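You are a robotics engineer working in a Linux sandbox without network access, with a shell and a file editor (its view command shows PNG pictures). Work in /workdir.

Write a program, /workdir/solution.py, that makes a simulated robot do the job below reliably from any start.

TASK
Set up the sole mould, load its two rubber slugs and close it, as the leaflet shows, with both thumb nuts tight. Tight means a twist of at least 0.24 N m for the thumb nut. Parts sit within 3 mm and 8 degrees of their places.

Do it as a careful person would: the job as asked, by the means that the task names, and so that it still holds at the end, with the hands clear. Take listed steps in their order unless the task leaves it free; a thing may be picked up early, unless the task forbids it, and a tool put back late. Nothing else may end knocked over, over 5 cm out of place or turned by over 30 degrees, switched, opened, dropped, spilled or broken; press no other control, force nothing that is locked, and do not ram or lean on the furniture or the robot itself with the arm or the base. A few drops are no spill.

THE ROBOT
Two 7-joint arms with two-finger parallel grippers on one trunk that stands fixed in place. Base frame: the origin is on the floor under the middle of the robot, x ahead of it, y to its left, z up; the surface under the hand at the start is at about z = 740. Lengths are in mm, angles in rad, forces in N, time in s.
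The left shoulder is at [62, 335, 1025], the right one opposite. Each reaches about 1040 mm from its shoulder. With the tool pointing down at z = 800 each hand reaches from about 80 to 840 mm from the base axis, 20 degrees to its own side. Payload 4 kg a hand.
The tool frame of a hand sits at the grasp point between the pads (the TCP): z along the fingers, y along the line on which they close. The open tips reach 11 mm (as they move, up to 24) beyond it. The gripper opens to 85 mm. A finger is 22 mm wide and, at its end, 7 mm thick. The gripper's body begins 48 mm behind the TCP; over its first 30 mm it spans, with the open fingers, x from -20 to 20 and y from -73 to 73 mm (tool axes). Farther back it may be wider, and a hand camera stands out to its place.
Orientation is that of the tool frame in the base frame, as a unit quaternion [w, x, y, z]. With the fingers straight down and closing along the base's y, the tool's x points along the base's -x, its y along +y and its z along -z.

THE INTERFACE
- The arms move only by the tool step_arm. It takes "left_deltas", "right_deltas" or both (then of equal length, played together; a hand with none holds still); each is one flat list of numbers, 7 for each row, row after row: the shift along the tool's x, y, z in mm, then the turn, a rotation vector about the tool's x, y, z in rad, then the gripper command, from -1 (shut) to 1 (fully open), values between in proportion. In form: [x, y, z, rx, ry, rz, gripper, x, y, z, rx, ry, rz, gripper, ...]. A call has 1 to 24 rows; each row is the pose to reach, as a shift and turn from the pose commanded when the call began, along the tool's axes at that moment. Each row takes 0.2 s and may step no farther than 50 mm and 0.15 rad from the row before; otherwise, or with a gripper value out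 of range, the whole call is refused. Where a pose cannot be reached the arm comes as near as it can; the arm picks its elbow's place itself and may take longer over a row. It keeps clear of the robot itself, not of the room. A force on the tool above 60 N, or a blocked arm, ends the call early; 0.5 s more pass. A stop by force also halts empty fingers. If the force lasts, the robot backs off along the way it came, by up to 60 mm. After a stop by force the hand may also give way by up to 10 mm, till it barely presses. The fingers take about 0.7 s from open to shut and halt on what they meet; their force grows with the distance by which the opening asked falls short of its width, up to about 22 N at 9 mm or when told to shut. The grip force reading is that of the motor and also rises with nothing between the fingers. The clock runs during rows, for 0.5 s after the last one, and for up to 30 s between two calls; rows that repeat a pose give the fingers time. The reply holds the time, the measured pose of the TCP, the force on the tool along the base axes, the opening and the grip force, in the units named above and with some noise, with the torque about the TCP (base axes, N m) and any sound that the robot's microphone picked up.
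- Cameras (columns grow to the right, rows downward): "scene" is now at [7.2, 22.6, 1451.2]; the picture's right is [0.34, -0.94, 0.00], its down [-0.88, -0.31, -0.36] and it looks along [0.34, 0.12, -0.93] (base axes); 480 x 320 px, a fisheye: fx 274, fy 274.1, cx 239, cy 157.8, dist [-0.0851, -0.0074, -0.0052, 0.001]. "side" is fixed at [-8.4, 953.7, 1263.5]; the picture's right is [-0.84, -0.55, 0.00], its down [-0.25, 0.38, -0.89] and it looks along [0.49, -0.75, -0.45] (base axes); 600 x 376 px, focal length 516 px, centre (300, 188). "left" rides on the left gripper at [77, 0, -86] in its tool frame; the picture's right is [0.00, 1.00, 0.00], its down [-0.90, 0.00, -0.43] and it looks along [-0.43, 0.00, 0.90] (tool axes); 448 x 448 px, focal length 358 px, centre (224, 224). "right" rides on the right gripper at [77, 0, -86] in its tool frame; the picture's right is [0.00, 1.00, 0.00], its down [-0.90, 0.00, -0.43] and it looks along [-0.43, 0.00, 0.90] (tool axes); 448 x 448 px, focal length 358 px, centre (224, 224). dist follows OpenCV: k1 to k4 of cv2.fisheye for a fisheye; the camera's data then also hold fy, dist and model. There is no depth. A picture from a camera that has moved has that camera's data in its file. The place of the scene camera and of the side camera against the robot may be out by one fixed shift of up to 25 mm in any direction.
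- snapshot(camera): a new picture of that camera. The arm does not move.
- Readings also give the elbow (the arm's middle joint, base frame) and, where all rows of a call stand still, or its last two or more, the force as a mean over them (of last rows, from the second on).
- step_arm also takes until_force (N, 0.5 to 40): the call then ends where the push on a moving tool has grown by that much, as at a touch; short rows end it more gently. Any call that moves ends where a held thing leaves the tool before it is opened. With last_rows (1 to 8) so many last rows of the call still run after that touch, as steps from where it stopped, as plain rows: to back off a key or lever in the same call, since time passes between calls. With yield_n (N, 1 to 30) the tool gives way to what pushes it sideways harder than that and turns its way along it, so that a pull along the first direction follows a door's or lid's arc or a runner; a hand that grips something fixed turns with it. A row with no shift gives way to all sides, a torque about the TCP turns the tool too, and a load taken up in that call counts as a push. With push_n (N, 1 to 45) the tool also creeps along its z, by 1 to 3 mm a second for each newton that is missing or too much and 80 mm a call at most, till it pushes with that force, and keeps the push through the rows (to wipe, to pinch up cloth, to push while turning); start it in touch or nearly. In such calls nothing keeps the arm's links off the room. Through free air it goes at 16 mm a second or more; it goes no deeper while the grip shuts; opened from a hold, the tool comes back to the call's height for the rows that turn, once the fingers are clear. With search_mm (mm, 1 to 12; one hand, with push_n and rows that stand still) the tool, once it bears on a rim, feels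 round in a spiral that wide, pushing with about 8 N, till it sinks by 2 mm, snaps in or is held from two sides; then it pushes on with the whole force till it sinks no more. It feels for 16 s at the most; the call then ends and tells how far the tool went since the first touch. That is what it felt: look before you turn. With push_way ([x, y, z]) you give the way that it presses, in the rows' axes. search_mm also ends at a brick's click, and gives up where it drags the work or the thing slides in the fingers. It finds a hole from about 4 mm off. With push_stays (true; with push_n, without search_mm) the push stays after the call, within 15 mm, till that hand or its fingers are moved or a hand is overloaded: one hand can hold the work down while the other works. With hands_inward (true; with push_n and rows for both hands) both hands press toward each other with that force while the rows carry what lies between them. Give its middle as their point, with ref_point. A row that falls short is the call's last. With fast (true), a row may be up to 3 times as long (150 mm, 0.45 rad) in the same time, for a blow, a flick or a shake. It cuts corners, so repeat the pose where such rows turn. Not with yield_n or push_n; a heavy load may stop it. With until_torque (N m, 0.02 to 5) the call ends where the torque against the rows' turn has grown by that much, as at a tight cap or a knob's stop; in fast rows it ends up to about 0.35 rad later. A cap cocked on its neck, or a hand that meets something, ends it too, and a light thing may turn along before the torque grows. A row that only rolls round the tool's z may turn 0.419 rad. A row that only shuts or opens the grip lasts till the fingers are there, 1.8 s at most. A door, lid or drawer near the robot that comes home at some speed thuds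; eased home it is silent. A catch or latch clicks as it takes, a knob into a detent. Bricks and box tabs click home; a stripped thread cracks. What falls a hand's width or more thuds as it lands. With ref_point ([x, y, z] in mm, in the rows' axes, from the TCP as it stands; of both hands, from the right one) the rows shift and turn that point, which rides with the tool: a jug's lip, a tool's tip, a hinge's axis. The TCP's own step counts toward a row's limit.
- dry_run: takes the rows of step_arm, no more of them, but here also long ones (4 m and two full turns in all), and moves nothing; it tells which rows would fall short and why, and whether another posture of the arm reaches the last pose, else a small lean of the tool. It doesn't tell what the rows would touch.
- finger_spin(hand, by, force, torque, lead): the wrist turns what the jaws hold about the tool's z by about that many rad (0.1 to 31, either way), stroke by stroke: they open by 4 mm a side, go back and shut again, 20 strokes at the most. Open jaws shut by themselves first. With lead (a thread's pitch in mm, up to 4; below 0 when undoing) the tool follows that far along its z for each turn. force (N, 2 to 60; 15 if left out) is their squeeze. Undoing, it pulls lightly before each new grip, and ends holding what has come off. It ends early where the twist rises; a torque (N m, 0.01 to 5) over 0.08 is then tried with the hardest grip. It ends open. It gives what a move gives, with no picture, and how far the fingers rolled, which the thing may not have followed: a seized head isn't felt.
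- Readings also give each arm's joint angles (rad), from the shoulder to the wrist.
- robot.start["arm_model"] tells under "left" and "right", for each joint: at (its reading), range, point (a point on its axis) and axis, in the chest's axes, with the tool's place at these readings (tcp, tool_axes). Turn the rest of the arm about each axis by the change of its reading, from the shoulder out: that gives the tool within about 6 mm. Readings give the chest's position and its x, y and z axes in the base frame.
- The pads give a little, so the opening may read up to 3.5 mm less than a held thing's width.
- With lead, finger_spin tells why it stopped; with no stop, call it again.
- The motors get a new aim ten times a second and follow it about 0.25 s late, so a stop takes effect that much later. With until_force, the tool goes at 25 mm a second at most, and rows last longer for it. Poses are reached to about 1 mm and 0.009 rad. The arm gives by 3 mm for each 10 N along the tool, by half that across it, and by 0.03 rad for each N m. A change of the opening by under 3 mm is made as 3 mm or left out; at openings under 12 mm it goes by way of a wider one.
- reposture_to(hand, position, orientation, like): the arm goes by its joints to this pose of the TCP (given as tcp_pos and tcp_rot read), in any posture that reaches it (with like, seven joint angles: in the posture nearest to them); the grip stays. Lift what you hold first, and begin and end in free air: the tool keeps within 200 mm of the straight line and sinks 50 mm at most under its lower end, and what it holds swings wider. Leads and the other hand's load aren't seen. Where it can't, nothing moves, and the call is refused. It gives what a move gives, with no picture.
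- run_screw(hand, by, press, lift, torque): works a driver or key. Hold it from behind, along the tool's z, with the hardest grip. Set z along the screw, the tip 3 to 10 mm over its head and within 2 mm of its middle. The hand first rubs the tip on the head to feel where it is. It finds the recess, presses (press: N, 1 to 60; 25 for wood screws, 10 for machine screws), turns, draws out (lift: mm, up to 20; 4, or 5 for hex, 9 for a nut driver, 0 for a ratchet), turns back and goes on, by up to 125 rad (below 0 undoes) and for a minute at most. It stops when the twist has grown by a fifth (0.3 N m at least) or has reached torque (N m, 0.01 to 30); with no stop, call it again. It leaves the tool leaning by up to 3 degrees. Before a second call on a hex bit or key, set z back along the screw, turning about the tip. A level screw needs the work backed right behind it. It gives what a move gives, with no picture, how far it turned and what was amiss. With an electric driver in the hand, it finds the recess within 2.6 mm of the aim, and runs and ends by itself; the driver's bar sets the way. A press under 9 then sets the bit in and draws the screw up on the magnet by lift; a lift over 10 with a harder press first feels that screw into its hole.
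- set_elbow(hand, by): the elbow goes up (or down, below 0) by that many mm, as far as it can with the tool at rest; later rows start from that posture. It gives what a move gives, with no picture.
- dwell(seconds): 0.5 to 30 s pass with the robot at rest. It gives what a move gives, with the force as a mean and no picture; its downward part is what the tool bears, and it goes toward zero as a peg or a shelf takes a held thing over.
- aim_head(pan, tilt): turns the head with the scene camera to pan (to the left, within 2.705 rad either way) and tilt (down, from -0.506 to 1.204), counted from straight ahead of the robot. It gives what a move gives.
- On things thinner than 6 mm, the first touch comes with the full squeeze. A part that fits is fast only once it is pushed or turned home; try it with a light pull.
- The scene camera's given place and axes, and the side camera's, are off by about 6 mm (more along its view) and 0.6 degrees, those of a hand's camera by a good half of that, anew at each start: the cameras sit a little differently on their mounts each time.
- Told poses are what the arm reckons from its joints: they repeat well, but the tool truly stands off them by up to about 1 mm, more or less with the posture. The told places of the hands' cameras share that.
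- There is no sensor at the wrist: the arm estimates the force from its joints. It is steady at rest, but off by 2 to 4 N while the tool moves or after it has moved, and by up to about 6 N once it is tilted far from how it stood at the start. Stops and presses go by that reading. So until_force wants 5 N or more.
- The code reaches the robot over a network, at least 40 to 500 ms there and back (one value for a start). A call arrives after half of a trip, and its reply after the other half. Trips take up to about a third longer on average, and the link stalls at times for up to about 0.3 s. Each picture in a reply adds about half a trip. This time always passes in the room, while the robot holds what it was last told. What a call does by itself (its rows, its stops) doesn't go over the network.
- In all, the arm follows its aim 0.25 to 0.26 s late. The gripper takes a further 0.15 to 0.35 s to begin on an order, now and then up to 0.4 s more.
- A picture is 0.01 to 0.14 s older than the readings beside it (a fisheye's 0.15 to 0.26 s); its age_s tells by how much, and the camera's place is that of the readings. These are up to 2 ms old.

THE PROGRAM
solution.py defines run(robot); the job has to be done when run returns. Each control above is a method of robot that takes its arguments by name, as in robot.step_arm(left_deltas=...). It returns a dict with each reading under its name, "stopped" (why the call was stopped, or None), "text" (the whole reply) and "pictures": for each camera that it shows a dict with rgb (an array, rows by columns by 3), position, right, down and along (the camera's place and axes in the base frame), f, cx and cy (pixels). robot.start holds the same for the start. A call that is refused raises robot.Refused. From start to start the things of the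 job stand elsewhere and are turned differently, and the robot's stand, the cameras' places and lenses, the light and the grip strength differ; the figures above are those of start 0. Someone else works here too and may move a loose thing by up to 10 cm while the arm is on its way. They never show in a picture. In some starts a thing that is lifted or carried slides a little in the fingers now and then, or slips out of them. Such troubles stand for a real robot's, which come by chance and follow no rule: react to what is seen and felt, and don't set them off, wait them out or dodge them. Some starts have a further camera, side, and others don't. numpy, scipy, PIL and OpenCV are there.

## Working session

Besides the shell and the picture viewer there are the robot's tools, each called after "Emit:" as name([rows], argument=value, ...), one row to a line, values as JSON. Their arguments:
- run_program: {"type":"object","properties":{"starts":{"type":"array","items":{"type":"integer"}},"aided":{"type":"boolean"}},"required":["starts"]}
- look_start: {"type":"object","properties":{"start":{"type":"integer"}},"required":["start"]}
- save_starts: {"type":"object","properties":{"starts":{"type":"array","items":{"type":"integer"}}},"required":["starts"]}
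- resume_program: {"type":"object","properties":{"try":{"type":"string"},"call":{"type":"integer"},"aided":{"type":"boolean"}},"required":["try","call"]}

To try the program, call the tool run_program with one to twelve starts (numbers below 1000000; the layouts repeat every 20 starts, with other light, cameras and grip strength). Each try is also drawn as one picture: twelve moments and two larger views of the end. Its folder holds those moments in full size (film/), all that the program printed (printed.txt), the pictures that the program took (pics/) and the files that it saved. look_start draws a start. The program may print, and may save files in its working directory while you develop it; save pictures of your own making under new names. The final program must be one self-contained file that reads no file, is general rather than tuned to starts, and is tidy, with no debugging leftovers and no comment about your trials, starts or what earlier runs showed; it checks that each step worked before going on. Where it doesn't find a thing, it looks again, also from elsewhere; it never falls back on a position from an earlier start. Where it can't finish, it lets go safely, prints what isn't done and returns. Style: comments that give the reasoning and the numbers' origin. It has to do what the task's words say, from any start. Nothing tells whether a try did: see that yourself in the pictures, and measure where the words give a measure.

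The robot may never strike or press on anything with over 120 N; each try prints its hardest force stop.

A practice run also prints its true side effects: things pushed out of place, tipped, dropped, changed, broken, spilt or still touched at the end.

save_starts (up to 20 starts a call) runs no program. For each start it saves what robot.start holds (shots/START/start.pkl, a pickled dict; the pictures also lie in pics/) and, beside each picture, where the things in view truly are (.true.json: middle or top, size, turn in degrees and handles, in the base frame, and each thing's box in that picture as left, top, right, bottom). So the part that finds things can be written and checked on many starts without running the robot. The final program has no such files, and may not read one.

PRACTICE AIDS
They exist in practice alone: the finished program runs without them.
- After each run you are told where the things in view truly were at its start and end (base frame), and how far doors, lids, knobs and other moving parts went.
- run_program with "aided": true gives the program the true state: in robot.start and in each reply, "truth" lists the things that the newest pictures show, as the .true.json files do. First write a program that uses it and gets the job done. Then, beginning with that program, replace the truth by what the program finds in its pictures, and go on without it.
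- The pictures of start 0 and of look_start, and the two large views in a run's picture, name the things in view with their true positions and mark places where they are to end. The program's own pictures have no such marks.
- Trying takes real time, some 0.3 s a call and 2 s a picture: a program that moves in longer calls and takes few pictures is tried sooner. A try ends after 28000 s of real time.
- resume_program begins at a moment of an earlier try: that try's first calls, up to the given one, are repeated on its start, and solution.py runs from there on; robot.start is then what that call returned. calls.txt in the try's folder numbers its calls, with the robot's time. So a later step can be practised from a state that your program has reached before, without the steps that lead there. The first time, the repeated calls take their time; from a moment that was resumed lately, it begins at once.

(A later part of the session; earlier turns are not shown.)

Emit:
run_program(starts=[220,222,224,225,227,228,230,231,233,234], aided=true)

```text
start 220: the program ran to its end; ended at 948 s after 441 calls; force stops 0; side effects: none; picture: runs/023_start220/film.png
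truly, at the start (base frame, mm): guide pin middle [575.0, 26.0, 778.0], turned -90.0 degrees; guide pin middle [575.0, -38.0, 778.0], turned -90.0 degrees; guide pin middle [575.0, -102.0, 778.0], turned -90.0 degrees; guide pin middle [575.0, -166.0, 778.0], turned -90.0 degrees; core pin middle [315.0, 152.0, 752.0], turned 12.0 degrees; core pin middle [443.0, -261.0, 752.0], turned 88.0 degrees; core pin middle [520.0, -102.0, 761.0], turned -90.0 degrees; core pin middle [503.0, -166.0, 761.0], turned 116.0 degrees; heel tread plate middle [447.0, 15.0, 754.0], turned -90.0 degrees; size insert middle [383.0, -36.0, 754.0], turned 167.0 degrees; toe tread plate middle [448.0, -153.0, 754.0], turned -90.0 degrees; rubber slug middle [325.0, 196.0, 747.0], turned -110.0 degrees; rubber slug middle [356.0, 138.0, 747.0], turned -167.0 degrees; red cavity half middle [328.0, 447.0, 762.0], turned -90.0 degrees; silver cavity half middle [412.0, 496.0, 762.0], turned -89.0 degrees; mould lid middle [524.0, 498.0, 778.0], turned -89.0 degrees
truly, at the end (base frame, mm): guide pin middle [530.0, 294.0, 777.0], turned -101.0 degrees; guide pin middle [450.0, 146.0, 777.0], turned -90.0 degrees; guide pin middle [530.0, 147.0, 777.0], turned -84.0 degrees; guide pin middle [450.0, 294.0, 777.0], turned -135.0 degrees; core pin middle [490.0, 199.0, 776.0], turned 8.0 degrees; core pin middle [491.0, 287.0, 776.0], turned 84.0 degrees; core pin middle [490.0, 242.0, 776.0], turned -88.0 degrees; core pin middle [496.0, 155.0, 776.0], turned 117.0 degrees; heel tread plate middle [490.0, 266.0, 769.0], turned -91.0 degrees; size insert middle [490.0, 220.0, 769.0], turned -89.0 degrees; toe tread plate middle [491.0, 175.0, 769.0], turned -90.0 degrees; rubber slug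 middle [490.0, 262.0, 781.0], turned -118.0 degrees; rubber slug middle [490.0, 177.0, 781.0], turned -160.0 degrees; red cavity half middle [328.0, 447.0, 762.0], turned -90.0 degrees; silver cavity half middle [500.0, 283.0, 789.0], turned -88.0 degrees; mould lid middle [481.0, 272.0, 844.0], turned -90.0 degrees
the heel plate is not where it was; trying again
the silver half left the fingers; trying again
no grip is free on the silver half; trying again
the lid left the fingers; trying again
the mould's base is not in sight; trying again
the mould's base is not in sight; trying again
the mould's base is not in sight; trying again
the mould's base is not in sight; trying again
the mould's base is not in sight; trying again
the mould's base is not in sight; trying again
the mould's base is not in sight; trying again
the mould's base is not in sight; trying again
the mould's base is not in sight; trying again
the mould's base is not in sight; trying again
the mould's base is not in sight; trying again
Not done: the silver half and the parts after it are not fitted.

start 222: the program ran to its end; ended at 1654 s after 642 calls; force stops 0; side effects: none; picture: runs/023_start222/film.png
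truly, at the start (base frame, mm): guide pin middle [525.0, 26.0, 778.0], turned -90.0 degrees; guide pin middle [525.0, -38.0, 778.0], turned -90.0 degrees; guide pin middle [525.0, -102.0, 778.0], turned -90.0 degrees; guide pin middle [525.0, -166.0, 778.0], turned -90.0 degrees; core pin middle [534.0, 150.0, 752.0], turned -76.0 degrees; core pin middle [227.0, 29.0, 752.0], turned 92.0 degrees; core pin middle [470.0, -102.0, 761.0], turned -90.0 degrees; core pin middle [470.0, -166.0, 761.0], turned -90.0 degrees; heel tread plate middle [397.0, 15.0, 754.0], turned -90.0 degrees; size insert middle [398.0, -67.0, 754.0], turned -90.0 degrees; toe tread plate middle [398.0, -153.0, 754.0], turned -90.0 degrees; rubber slug middle [261.0, 223.0, 747.0], turned -23.0 degrees; rubber slug middle [311.0, 180.0, 747.0], turned -85.0 degrees; red cavity half middle [274.0, 406.0, 762.0], turned -100.0 degrees; silver cavity half middle [362.0, 512.0, 762.0], turned -92.0 degrees; mould lid middle [494.0, 586.0, 777.0], turned -87.0 degrees
truly, at the end (base frame, mm): guide pin middle [400.0, 146.0, 777.0], turned -98.0 degrees; guide pin middle [480.0, 146.0, 777.0], turned -94.0 degrees; guide pin middle [480.0, 294.0, 777.0], turned -101.0 degrees; guide pin middle [400.0, 294.0, 777.0], turned -92.0 degrees; core pin middle [441.0, 200.0, 776.0], turned -69.0 degrees; core pin middle [439.0, 286.0, 776.0], turned 86.0 degrees; core pin middle [446.0, 155.0, 776.0], turned -91.0 degrees; core pin middle [441.0, 242.0, 776.0], turned -104.0 degrees; heel tread plate middle [440.0, 265.0, 769.0], turned -89.0 degrees; size insert middle [440.0, 220.0, 769.0], turned -90.0 degrees; toe tread plate middle [441.0, 175.0, 769.0], turned -90.0 degrees; rubber slug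 middle [441.0, 264.0, 781.0], turned -179.0 degrees; rubber slug middle [440.0, 177.0, 781.0], turned -88.0 degrees; red cavity half middle [413.0, 220.0, 777.0], turned -90.0 degrees; silver cavity half middle [467.0, 219.0, 777.0], turned -90.0 degrees; mould lid middle [439.0, 220.0, 812.0], turned -90.0 degrees
the core pin left the fingers; trying again
the slug left the fingers; trying again
the lid left the fingers; trying again
the collar left the fingers; trying again
The mould is loaded and closed, and both thumb nuts are tight.

start 224: the program ran to its end; ended at 2007 s after 739 calls; force stops 0; side effects: none; picture: runs/023_start224/film.png
truly, at the start (base frame, mm): guide pin middle [575.0, -74.0, 778.0], turned -90.0 degrees; guide pin middle [575.0, -138.0, 778.0], turned -90.0 degrees; guide pin middle [575.0, -202.0, 778.0], turned -90.0 degrees; guide pin middle [575.0, -266.0, 778.0], turned -90.0 degrees; core pin middle [761.0, -279.0, 752.0], turned -151.0 degrees; core pin middle [376.0, -287.0, 761.0], turned -96.0 degrees; core pin middle [540.0, -202.0, 761.0], turned -94.0 degrees; core pin middle [520.0, -266.0, 761.0], turned -90.0 degrees; heel tread plate middle [345.0, 168.0, 745.0], turned -76.0 degrees; size insert middle [435.0, -108.0, 754.0], turned 47.0 degrees; toe tread plate middle [448.0, -253.0, 754.0], turned -90.0 degrees; rubber slug middle [291.0, 52.0, 747.0], turned 130.0 degrees; rubber slug middle [360.0, -217.0, 756.0], turned -150.0 degrees; red cavity half middle [352.0, 484.0, 762.0], turned -91.0 degrees; silver cavity half middle [430.0, 396.0, 762.0], turned -89.0 degrees; mould lid middle [542.0, 399.0, 778.0], turned -89.0 degrees
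truly, at the end (base frame, mm): guide pin middle [530.0, 46.0, 777.0], turned -99.0 degrees; guide pin middle [450.0, 46.0, 777.0], turned -105.0 degrees; guide pin middle [450.0, 194.0, 777.0], turned -96.0 degrees; guide pin middle [530.0, 194.0, 777.0], turned -89.0 degrees; core pin middle [490.0, 143.0, 776.0], turned -148.0 degrees; core pin middle [495.0, 56.0, 776.0], turned -96.0 degrees; core pin middle [490.0, 100.0, 776.0], turned -90.0 degrees; core pin middle [490.0, 186.0, 776.0], turned -49.0 degrees; heel tread plate middle [490.0, 166.0, 769.0], turned -90.0 degrees; size insert middle [490.0, 120.0, 769.0], turned -90.0 degrees; toe tread plate middle [490.0, 76.0, 769.0], turned -90.0 degrees; rubber slug middle [490.0, 77.0, 781.0], turned 132.0 degrees; rubber slug middle [490.0, 164.0, 781.0], turned -154.0 degrees; red cavity half middle [463.0, 120.0, 777.0], turned -90.0 degrees; silver cavity half middle [517.0, 120.0, 777.0], turned -90.0 degrees; mould lid middle [490.0, 121.0, 812.0], turned -90.0 degrees
the core pin left the fingers; trying again
the slug left the fingers; trying again
the red half left the fingers; trying again
the collar left the fingers; trying again
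the thumb nut left the fingers; trying again
The mould is loaded and closed, and both thumb nuts are tight.

start 225: the program ran to its end; ended at 3196 s after 911 calls; force stops 0; side effects: none; picture: runs/023_start225/film.png
truly, at the start (base frame, mm): guide pin middle [525.0, -124.0, 778.0], turned -90.0 degrees; guide pin middle [525.0, -188.0, 778.0], turned -90.0 degrees; guide pin middle [525.0, -252.0, 778.0], turned -90.0 degrees; guide pin middle [525.0, -316.0, 778.0], turned -90.0 degrees; core pin middle [540.0, -26.0, 752.0], turned -114.0 degrees; core pin middle [275.0, -182.0, 761.0], turned 170.0 degrees; core pin middle [490.0, -303.0, 761.0], turned 34.0 degrees; core pin middle [451.0, -321.0, 761.0], turned 167.0 degrees; heel tread plate middle [297.0, 158.0, 745.0], turned 47.0 degrees; size insert middle [398.0, -217.0, 754.0], turned -90.0 degrees; toe tread plate middle [371.0, -296.0, 754.0], turned -33.0 degrees; rubber slug middle [257.0, -265.0, 756.0], turned 53.0 degrees; rubber slug middle [534.0, 70.0, 747.0], turned -1.0 degrees; red cavity half middle [273.0, 317.0, 762.0], turned 80.0 degrees; silver cavity half middle [375.0, 360.0, 762.0], turned -90.0 degrees; mould lid middle [488.0, 360.0, 778.0], turned -90.0 degrees
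truly, at the end (base frame, mm): guide pin middle [480.0, -4.0, 777.0], turned -81.0 degrees; guide pin middle [400.0, -4.0, 777.0], turned -96.0 degrees; guide pin middle [400.0, 144.0, 777.0], turned -79.0 degrees; guide pin middle [480.0, 144.0, 777.0], turned -79.0 degrees; core pin middle [439.0, 136.0, 776.0], turned 161.0 degrees; core pin middle [444.0, 6.0, 776.0], turned 172.0 degrees; core pin middle [439.0, 50.0, 776.0], turned 39.0 degrees; core pin middle [440.0, 92.0, 776.0], turned 170.0 degrees; heel tread plate middle [439.0, 115.0, 769.0], turned -89.0 degrees; size insert middle [440.0, 70.0, 769.0], turned -90.0 degrees; toe tread plate middle [440.0, 25.0, 769.0], turned -90.0 degrees; rubber slug middle [441.0, 26.0, 781.0], turned -3.0 degrees; rubber slug middle [440.0, 114.0, 781.0], turned 37.0 degrees; red cavity half middle [413.0, 71.0, 777.0], turned -90.0 degrees; silver cavity half middle [466.0, 70.0, 777.0], turned -90.0 degrees; mould lid middle [440.0, 70.0, 812.0], turned -90.0 degrees
the core pin left the fingers; trying again
the guide pin left the fingers; trying again
the guide pin left the fingers; trying again
the silver half left the fingers; trying again
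the red half left the fingers; trying again
the lid left the fingers; trying again
the thumb nut left the fingers; trying again
Not done: the thumb nuts are not tight.

start 227: the program ran to its end; ended at 835 s after 378 calls; force stops 0; side effects: none; picture: runs/023_start227/film.png
truly, at the start (base frame, mm): guide pin middle [625.0, -24.0, 778.0], turned -90.0 degrees; guide pin middle [625.0, -88.0, 778.0], turned -90.0 degrees; guide pin middle [625.0, -152.0, 778.0], turned -90.0 degrees; guide pin middle [625.0, -216.0, 778.0], turned -90.0 degrees; core pin middle [651.0, 167.0, 752.0], turned -38.0 degrees; core pin middle [438.0, 123.0, 752.0], turned 150.0 degrees; core pin middle [570.0, -152.0, 761.0], turned -90.0 degrees; core pin middle [570.0, -216.0, 761.0], turned -90.0 degrees; heel tread plate middle [415.0, -81.0, 754.0], turned 111.0 degrees; size insert middle [521.0, -128.0, 754.0], turned -117.0 degrees; toe tread plate middle [498.0, -203.0, 754.0], turned -90.0 degrees; rubber slug middle [424.0, -244.0, 756.0], turned -127.0 degrees; rubber slug middle [764.0, -210.0, 747.0], turned -37.0 degrees; red cavity half middle [345.0, 533.0, 761.0], turned -87.0 degrees; silver cavity half middle [467.0, 489.0, 762.0], turned 84.0 degrees; mould lid middle [648.0, 503.0, 775.0], turned -2.0 degrees
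truly, at the end (base frame, mm): guide pin middle [625.0, -24.0, 778.0], turned -90.0 degrees; guide pin middle [625.0, -88.0, 778.0], turned -90.0 degrees; guide pin middle [625.0, -152.0, 778.0], turned -90.0 degrees; guide pin middle [625.0, -216.0, 778.0], turned -90.0 degrees; core pin middle [540.0, 193.0, 776.0], turned -41.0 degrees; core pin middle [545.0, 105.0, 776.0], turned 146.0 degrees; core pin middle [570.0, -152.0, 761.0], turned -90.0 degrees; core pin middle [531.0, 106.0, 779.0], turned -155.0 degrees; heel tread plate middle [540.0, 216.0, 769.0], turned -90.0 degrees; size insert middle [540.0, 171.0, 769.0], turned -90.0 degrees; toe tread plate middle [541.0, 125.0, 769.0], turned -90.0 degrees; rubber slug middle [424.0, -244.0, 756.0], turned -127.0 degrees; rubber slug middle [764.0, -210.0, 747.0], turned -37.0 degrees; red cavity half middle [345.0, 533.0, 761.0], turned -87.0 degrees; silver cavity half middle [467.0, 489.0, 762.0], turned 84.0 degrees; mould lid middle [648.0, 503.0, 775.0], turned -2.0 degrees
the core pin left the fingers; trying again
the fingers did not get round the core pin; trying again
the fingers did not get round the core pin; trying again
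the fingers did not get round the core pin; trying again
the fingers did not get round the core pin; trying again
the core pin is hard to make out; trying again
the fingers did not get round the core pin; trying again
the core pin is not where it was; trying again
Not done: the core pin and the parts after it are not fitted.

start 228: the program ran to its end; ended at 1816 s after 704 calls; force stops 0; side effects: none; picture: runs/023_start228/film.png
truly, at the start (base frame, mm): guide pin middle [525.0, -74.0, 778.0], turned -90.0 degrees; guide pin middle [525.0, -138.0, 778.0], turned -90.0 degrees; guide pin middle [525.0, -202.0, 778.0], turned -90.0 degrees; guide pin middle [525.0, -266.0, 778.0], turned -90.0 degrees; core pin middle [297.0, 171.0, 752.0], turned 33.0 degrees; core pin middle [579.0, -296.0, 752.0], turned 29.0 degrees; core pin middle [470.0, -202.0, 761.0], turned -90.0 degrees; core pin middle [470.0, -266.0, 761.0], turned -90.0 degrees; heel tread plate middle [299.0, 64.0, 745.0], turned -152.0 degrees; size insert middle [372.0, -198.0, 754.0], turned -107.0 degrees; toe tread plate middle [411.0, -288.0, 754.0], turned -72.0 degrees; rubber slug middle [317.0, 220.0, 747.0], turned 65.0 degrees; rubber slug middle [239.0, -8.0, 747.0], turned -60.0 degrees; red cavity half middle [278.0, 400.0, 762.0], turned -92.0 degrees; silver cavity half middle [364.0, 397.0, 762.0], turned -92.0 degrees; mould lid middle [476.0, 394.0, 778.0], turned -92.0 degrees
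truly, at the end (base frame, mm): guide pin middle [400.0, 46.0, 777.0], turned -92.0 degrees; guide pin middle [480.0, 46.0, 777.0], turned -80.0 degrees; guide pin middle [400.0, 194.0, 777.0], turned -92.0 degrees; guide pin middle [480.0, 194.0, 777.0], turned -88.0 degrees; core pin middle [441.0, 185.0, 776.0], turned 48.0 degrees; core pin middle [441.0, 142.0, 776.0], turned 27.0 degrees; core pin middle [445.0, 55.0, 776.0], turned -89.0 degrees; core pin middle [441.0, 98.0, 776.0], turned -85.0 degrees; heel tread plate middle [440.0, 165.0, 769.0], turned -90.0 degrees; size insert middle [439.0, 120.0, 769.0], turned -90.0 degrees; toe tread plate middle [440.0, 74.0, 769.0], turned -90.0 degrees; rubber slug middle [440.0, 164.0, 781.0], turned 70.0 degrees; rubber slug middle [440.0, 76.0, 781.0], turned -68.0 degrees; red cavity half middle [413.0, 120.0, 777.0], turned -90.0 degrees; silver cavity half middle [467.0, 119.0, 777.0], turned -90.0 degrees; mould lid middle [439.0, 119.0, 812.0], turned -90.0 degrees
the core pin left the fingers; trying again
the silver half left the fingers; trying again
the lid left the fingers; trying again
the thumb nut left the fingers; trying again
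The mould is loaded and closed, and both thumb nuts are tight.

start 230: the program ran to its end; ended at 3212 s after 1193 calls; force stops 0; side effects: none; picture: runs/023_start230/film.png
truly, at the start (base frame, mm): guide pin middle [575.0, 26.0, 778.0], turned -90.0 degrees; guide pin middle [575.0, -38.0, 778.0], turned -90.0 degrees; guide pin middle [575.0, -102.0, 778.0], turned -90.0 degrees; guide pin middle [575.0, -166.0, 778.0], turned -90.0 degrees; core pin middle [608.0, 251.0, 752.0], turned 142.0 degrees; core pin middle [349.0, 90.0, 752.0], turned -106.0 degrees; core pin middle [520.0, -102.0, 761.0], turned -90.0 degrees; core pin middle [520.0, -166.0, 761.0], turned -90.0 degrees; heel tread plate middle [453.0, 44.0, 754.0], turned 138.0 degrees; size insert middle [476.0, -54.0, 754.0], turned -90.0 degrees; toe tread plate middle [448.0, -153.0, 754.0], turned -90.0 degrees; rubber slug middle [330.0, 179.0, 747.0], turned -95.0 degrees; rubber slug middle [371.0, 49.0, 756.0], turned 107.0 degrees; red cavity half middle [342.0, 421.0, 762.0], turned -77.0 degrees; silver cavity half middle [435.0, 502.0, 762.0], turned 88.0 degrees; mould lid middle [538.0, 510.0, 778.0], turned -90.0 degrees
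truly, at the end (base frame, mm): guide pin middle [450.0, 146.0, 777.0], turned -95.0 degrees; guide pin middle [531.0, 146.0, 777.0], turned -95.0 degrees; guide pin middle [450.0, 294.0, 777.0], turned -90.0 degrees; guide pin middle [531.0, 294.0, 777.0], turned -101.0 degrees; core pin middle [489.0, 242.0, 776.0], turned 145.0 degrees; core pin middle [491.0, 286.0, 776.0], turned -106.0 degrees; core pin middle [491.0, 199.0, 776.0], turned -87.0 degrees; core pin middle [495.0, 155.0, 776.0], turned -87.0 degrees; heel tread plate middle [489.0, 265.0, 769.0], turned -91.0 degrees; size insert middle [490.0, 220.0, 769.0], turned -90.0 degrees; toe tread plate middle [491.0, 175.0, 769.0], turned -91.0 degrees; rubber slug middle [491.0, 177.0, 781.0], turned -101.0 degrees; rubber slug middle [491.0, 263.0, 781.0], turned 148.0 degrees; red cavity half middle [382.0, 281.0, 766.0], turned -88.0 degrees; silver cavity half middle [517.0, 220.0, 777.0], turned -90.0 degrees; mould lid middle [538.0, 511.0, 778.0], turned -89.0 degrees
the slug left the fingers; trying again
the guide pin left the fingers; trying again
the silver half left the fingers; trying again
the red half left the fingers; trying again
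a red half is nowhere to be seen; trying again
a red half is nowhere to be seen; trying again
Giving up: a red half is nowhere to be seen.
Not done: the red half and the parts after it are not fitted.

start 231: the program ran to its end; ended at 1082 s after 502 calls; force stops 0; side effects: none; picture: runs/023_start231/film.png
truly, at the start (base frame, mm): guide pin middle [625.0, -24.0, 778.0], turned -90.0 degrees; guide pin middle [625.0, -88.0, 778.0], turned -90.0 degrees; guide pin middle [625.0, -152.0, 778.0], turned -90.0 degrees; guide pin middle [625.0, -216.0, 778.0], turned -90.0 degrees; core pin middle [356.0, 101.0, 752.0], turned -12.0 degrees; core pin middle [630.0, 138.0, 752.0], turned 46.0 degrees; core pin middle [563.0, -244.0, 761.0], turned 170.0 degrees; core pin middle [570.0, -216.0, 761.0], turned -90.0 degrees; heel tread plate middle [731.0, -190.0, 745.0], turned -96.0 degrees; size insert middle [437.0, -77.0, 754.0], turned -127.0 degrees; toe tread plate middle [479.0, -202.0, 754.0], turned -172.0 degrees; rubber slug middle [420.0, 204.0, 747.0], turned 99.0 degrees; rubber slug middle [343.0, 145.0, 747.0], turned 3.0 degrees; red cavity half middle [363.0, 312.0, 762.0], turned -89.0 degrees; silver cavity half middle [464.0, 454.0, 762.0], turned -89.0 degrees; mould lid middle [629.0, 530.0, 775.0], turned 122.0 degrees
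truly, at the end (base frame, mm): guide pin middle [500.0, 244.0, 777.0], turned -97.0 degrees; guide pin middle [581.0, 96.0, 777.0], turned -81.0 degrees; guide pin middle [581.0, 244.0, 777.0], turned -101.0 degrees; guide pin middle [500.0, 96.0, 777.0], turned -75.0 degrees; core pin middle [545.0, 106.0, 776.0], turned -19.0 degrees; core pin middle [540.0, 192.0, 776.0], turned 42.0 degrees; core pin middle [539.0, 236.0, 776.0], turned 162.0 degrees; core pin middle [541.0, 149.0, 776.0], turned -97.0 degrees; heel tread plate middle [539.0, 215.0, 769.0], turned -90.0 degrees; size insert middle [540.0, 170.0, 769.0], turned -90.0 degrees; toe tread plate middle [541.0, 125.0, 769.0], turned -90.0 degrees; rubber slug middle [540.0, 215.0, 781.0], turned 85.0 degrees; rubber slug middle [542.0, 126.0, 781.0], turned 13.0 degrees; red cavity half middle [514.0, 171.0, 777.0], turned -90.0 degrees; silver cavity half middle [567.0, 170.0, 777.0], turned -90.0 degrees; mould lid middle [629.0, 530.0, 775.0], turned 122.0 degrees
the slug left the fingers; trying again
the silver half left the fingers; trying again
a slug has left its place
no grip is free on the slug; trying again
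no grip is free on the slug; trying again
no grip is free on the slug; trying again
no grip is free on the slug; trying again
no grip is free on the slug; trying again
no grip is free on the slug; trying again
no grip is free on the slug; trying again
no grip is free on the slug; trying again
Not done: the slug and the parts after it are not fitted.

start 233: the program ran to its end; ended at 2991 s after 1257 calls; force stops 0; side effects: none; picture: runs/023_start233/film.png
truly, at the start (base frame, mm): guide pin middle [625.0, -124.0, 778.0], turned -90.0 degrees; guide pin middle [625.0, -188.0, 778.0], turned -90.0 degrees; guide pin middle [625.0, -252.0, 778.0], turned -90.0 degrees; guide pin middle [625.0, -316.0, 778.0], turned -90.0 degrees; core pin middle [638.0, 147.0, 752.0], turned -34.0 degrees; core pin middle [386.0, -217.0, 761.0], turned -57.0 degrees; core pin middle [532.0, -324.0, 761.0], turned 72.0 degrees; core pin middle [570.0, -316.0, 761.0], turned -90.0 degrees; heel tread plate middle [502.0, -107.0, 754.0], turned -73.0 degrees; size insert middle [461.0, -208.0, 754.0], turned 147.0 degrees; toe tread plate middle [457.0, -299.0, 754.0], turned 110.0 degrees; rubber slug middle [391.0, -23.0, 747.0], turned -116.0 degrees; rubber slug middle [640.0, -13.0, 747.0], turned -126.0 degrees; red cavity half middle [348.0, 197.0, 761.0], turned -87.0 degrees; silver cavity half middle [477.0, 347.0, 762.0], turned -90.0 degrees; mould lid middle [589.0, 347.0, 778.0], turned -90.0 degrees
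truly, at the end (base frame, mm): guide pin middle [499.0, -4.0, 777.0], turned -101.0 degrees; guide pin middle [499.0, 144.0, 777.0], turned -96.0 degrees; guide pin middle [579.0, 143.0, 777.0], turned -79.0 degrees; guide pin middle [580.0, -4.0, 777.0], turned -101.0 degrees; core pin middle [540.0, 92.0, 776.0], turned -36.0 degrees; core pin middle [540.0, 136.0, 776.0], turned -49.0 degrees; core pin middle [545.0, 6.0, 776.0], turned 63.0 degrees; core pin middle [540.0, 50.0, 776.0], turned 76.0 degrees; heel tread plate middle [539.0, 115.0, 769.0], turned -90.0 degrees; size insert middle [539.0, 70.0, 769.0], turned -90.0 degrees; toe tread plate middle [540.0, 25.0, 769.0], turned -90.0 degrees; rubber slug middle [539.0, 113.0, 781.0], turned -56.0 degrees; rubber slug middle [541.0, 26.0, 781.0], turned -158.0 degrees; red cavity half middle [513.0, 70.0, 777.0], turned -90.0 degrees; silver cavity half middle [566.0, 69.0, 777.0], turned -89.0 degrees; mould lid middle [639.0, 136.0, 794.0], turned -72.0 degrees
the core pin left the fingers; trying again
the slug left the fingers; trying again
the silver half left the fingers; trying again
the red half left the fingers; trying again
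the lid left the fingers; trying again
a lid is nowhere to be seen; trying again
a lid is nowhere to be seen; trying again
Giving up: a lid is nowhere to be seen.
Not done: the lid and the parts after it are not fitted.

start 234: the program ran to its end; ended at 1489 s after 712 calls; force stops 0; side effects: none; picture: runs/023_start234/film.png
truly, at the start (base frame, mm): guide pin middle [675.0, -74.0, 778.0], turned -90.0 degrees; guide pin middle [675.0, -138.0, 778.0], turned -90.0 degrees; guide pin middle [675.0, -202.0, 778.0], turned -90.0 degrees; guide pin middle [675.0, -266.0, 778.0], turned -90.0 degrees; core pin middle [707.0, 201.0, 752.0], turned 158.0 degrees; core pin middle [708.0, 59.0, 752.0], turned -67.0 degrees; core pin middle [613.0, -293.0, 761.0], turned 50.0 degrees; core pin middle [620.0, -266.0, 761.0], turned -90.0 degrees; heel tread plate middle [436.0, 34.0, 745.0], turned -97.0 degrees; size insert middle [539.0, -171.0, 754.0], turned -145.0 degrees; toe tread plate middle [548.0, -253.0, 754.0], turned -90.0 degrees; rubber slug middle [440.0, 228.0, 747.0], turned 162.0 degrees; rubber slug middle [713.0, 3.0, 747.0], turned -25.0 degrees; red cavity half middle [429.0, 447.0, 762.0], turned 94.0 degrees; silver cavity half middle [508.0, 410.0, 762.0], turned -88.0 degrees; mould lid middle [673.0, 490.0, 775.0], turned 57.0 degrees
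truly, at the end (base frame, mm): guide pin middle [549.0, 194.0, 777.0], turned -80.0 degrees; guide pin middle [631.0, 194.0, 777.0], turned -96.0 degrees; guide pin middle [630.0, 46.0, 777.0], turned -81.0 degrees; guide pin middle [550.0, 46.0, 777.0], turned -69.0 degrees; core pin middle [590.0, 142.0, 776.0], turned 156.0 degrees; core pin middle [708.0, 59.0, 752.0], turned -67.0 degrees; core pin middle [407.0, 46.0, 752.0], turned 34.0 degrees; core pin middle [591.0, 186.0, 776.0], turned -78.0 degrees; heel tread plate middle [590.0, 165.0, 769.0], turned -90.0 degrees; size insert middle [590.0, 120.0, 769.0], turned -90.0 degrees; toe tread plate middle [591.0, 75.0, 769.0], turned -90.0 degrees; rubber slug middle [589.0, 164.0, 781.0], turned 163.0 degrees; rubber slug middle [590.0, 77.0, 781.0], turned -34.0 degrees; red cavity half middle [563.0, 119.0, 777.0], turned -90.0 degrees; silver cavity half middle [617.0, 120.0, 777.0], turned -90.0 degrees; mould lid middle [673.0, 490.0, 775.0], turned 57.0 degrees
the core pin left the fingers; trying again
the core pin is not where it was; trying again
the fingers did not get round the core pin; trying again
a core pin has left its place
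the core pin is not where it was; trying again
Not done: the core pin and the parts after it are not fitted.
```

```bash
cd /workdir; ls runs | tail -15; wc -l src/*.py; cat dev/lg.sh; cat dev/mk.sh; cat dev/inject.py dev/mode_l.py dev/mode_g.py dev/tail.py
```

```text
022_start206
022_start209
022_start212
022_start215
022_start218
023_start220
023_start222
023_start224
023_start225
023_start227
023_start228
023_start230
023_start231
023_start233
023_start234
   111 src/a_geom.py
   244 src/b_shapes.py
   309 src/c_vision.py
   476 src/d_scene.py
   260 src/e_hand.py
   251 src/f_plan.py
   493 src/g_job.py
  2144 total
# lg.sh run from to [pattern]
grep -v " cand " /workdir/runs/$1/log.txt | awk -v a=$2 -v b=$3 '$1>=a && $1<=b' | grep -E "${4:-.}" | sed 's/ ratings=.*//; s/ last=.*//; s/ want=[^ ]*//; s/ force=\[[^]]*\]//' | cut -d' ' -f1,3- | cut -c1-140
cd /workdir
if [ $# -eq 0 ]; then cat src/*.py | grep -v '#DEV$' > solution.py; else cat src/*.py "$@" > solution.py; fi
python3 -c "import ast;ast.parse(open('/workdir/solution.py').read())"
_play=Hand.play;INJ={'n':0,'seen':None,'rng':None}
def play(h,poses,**kw):
    if h.load and len(poses)>9 and not kw and INJ['seen'] is not h.load:
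        if INJ['rng'] is None: INJ['rng']=np.random.default_rng(int(np.asarray(REC.start['pictures']['left']['rgb']).sum()))
        r=INJ['rng'];INJ['seen']=h.load;s=h.load.shape;p,m=ODDS.get(s,(0,0))
        if INJ.get(s,0)<m and r.random()<p:
            INJ[s]=INJ.get(s,0)+1;k=int(r.integers(2,len(poses)-4));o=h.opening;load=h.load
            _play(h,poses[:k]);note('INJECT',what=load.shape.name,at=h.pose[:3,3],k=k,of=len(poses))
            h.load=None;h.opening=h.span+7;_play(h,poses[k:k+3]);h.opening=o;_play(h,[h.aim]);_play(h,[h.aim]);h.load=load
            if h.width<h.span-5: raise Dropped(f"the {load.shape.name} left the fingers")
            return False
    return _play(h,poses,**kw)
Hand.play=play
ODDS={CORE_PIN:(.2,1),SLUG:(.3,1),SILVER:(.45,1),RED:(.45,1),LID:(.45,1),COLLAR:(.4,1),NUT:(.4,1)}
ODDS={GUIDE_PIN:(.6,3),INSERT:(.5,1),HEEL:(.4,1),TOE:(.4,1)}
STEPS[:]=STEPS[:3]+[STEPS[5]]
_Job.left_to_do=lambda s:s.empty_seats() and 'parts'
import pickle,time,os,traceback
class Rec:
    def __init__(s,r):
        s.r=r;s.start=r.start;s.Refused=r.Refused;s.n=0;s.t=0;s.f=open('replies.pkl','wb');s.truth=None;s.save('start',{},r.start)
    def save(s,name,kw,o):
        o=dict(o);o['pictures']={k:{**p,'rgb':cv2.imencode('.png',np.asarray(p['rgb']))[1]} for k,p in o.get('pictures',{}).items()}
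        pickle.dump((name,kw,o),s.f);s.f.flush()
    def __getattr__(s,name):
        def call(**kw):
            o=getattr(s.r,name)(**kw);s.n+=1;s.t=o.get('time_s',s.t);s.save(name,kw,o)
            if name=='snapshot': s.truth=o.get('truth')
            x=[k for k in o if not k.startswith(('left_','right_','chest','head','text','truth','time_s','pictures','stopped','fingers r','stops so','strokes','taken','stopped')) and 'allow a turn' not in k and o[k]!='row 1']
            st=o['stopped']
            if x or (st and 'changed by as much' not in st and name!='finger_spin'): note('reply',stopped=st and st[:110],extra={k:o[k] for k in x})
            return o
        return call
REC=None;LOG=None;NOTES=None;SAVED={}
def fmt(v):
    if isinstance(v,(list,tuple,np.ndarray)) and not isinstance(v,str): return '['+' '.join(fmt(x) for x in v)+']'
    if isinstance(v,(float,np.floating)): return f'{v:.2f}'.rstrip('0').rstrip('.') if abs(v)<1 else f'{v:.1f}'
    return str(v)
def pack(t): return (t.shape.name,t.pose.copy(),t.score)
def note(tag,thing=None,views=(),quiet=False,scene=None,hands=None,plan=None,**kw):
    if REC is None or quiet: return
    o=f'{REC.n} {REC.t:.0f}s {tag}'
    if thing:
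        o+=f' {thing.shape.name} s{thing.score:.2f}'
        if tag in('measure','cand'):o+=f' {fmt(thing.place)} t{lean(thing.pose):.0f}'
        tr=[t for t in REC.truth or [] if norm(thing.place-t['centre'])<12 and thing.shape.name.split()[0] in t['name']] if tag!='cand' else []
        if tr: o+=f" tru{fmt(thing.place-tr[0]['centre'])}t{tr[0].get('tilt')}"
    if plan:
        pit=angle_between(-plan.grip.tool[:3,2],UP);o+=f" {plan.hand.side} {plan.thing.shape.name} c{plan.cost:.1f} p{pit:.0f} o{plan.opening-plan.grip.width:.0f} {'seat' if plan.seat else 'RELAY'}{fmt(plan.goal[:2,3].round())}"
    if scene: o+=' '+fmt(scene.mould()[:3,3])+' '+' '.join(f'{sum(t.shape is s for t in scene.loose)}' for s in PARTS)+' fix'+fmt([t.score for t in scene.fixtures])
    o+=''.join(f' {k}={fmt(v)}' for k,v in kw.items());LOG.write(o+'\n');LOG.flush()
    for v in views:
        if not hasattr(v,'id'):
            v.id=len(SAVED);SAVED[v.id]=1;pickle.dump(('view',v.id,v.hand.side,cv2.imencode('.png',v.image)[1],None,v.f,v.centre,v.tool,v.width,v.hand.camera,v.hand.gains),NOTES)
    sc=JOB.scene
    pickle.dump(('note',o,thing and pack(thing),[v.id for v in views],[[pack(t) for t in l] for l in(sc.fixtures,sc.fitted.values(),sc.loose)],sc.rim,[(h.camera,h.gains) for h in JOB.hands],REC.truth),NOTES);NOTES.flush()
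_run=run;_Job=Job
def Job(robot):
    global JOB
    JOB=_Job(robot);return JOB
def run(robot):
    global REC,LOG,NOTES
    REC=Rec(robot);LOG=open('log.txt','w');NOTES=open('notes.pkl','wb');t=time.time();c=time.process_time()
    try: _run(REC)
    except Exception: LOG.write(traceback.format_exc());print('CRASH')
    finally: note('END',real=time.time()-t,cpu=time.process_time()-c)
```

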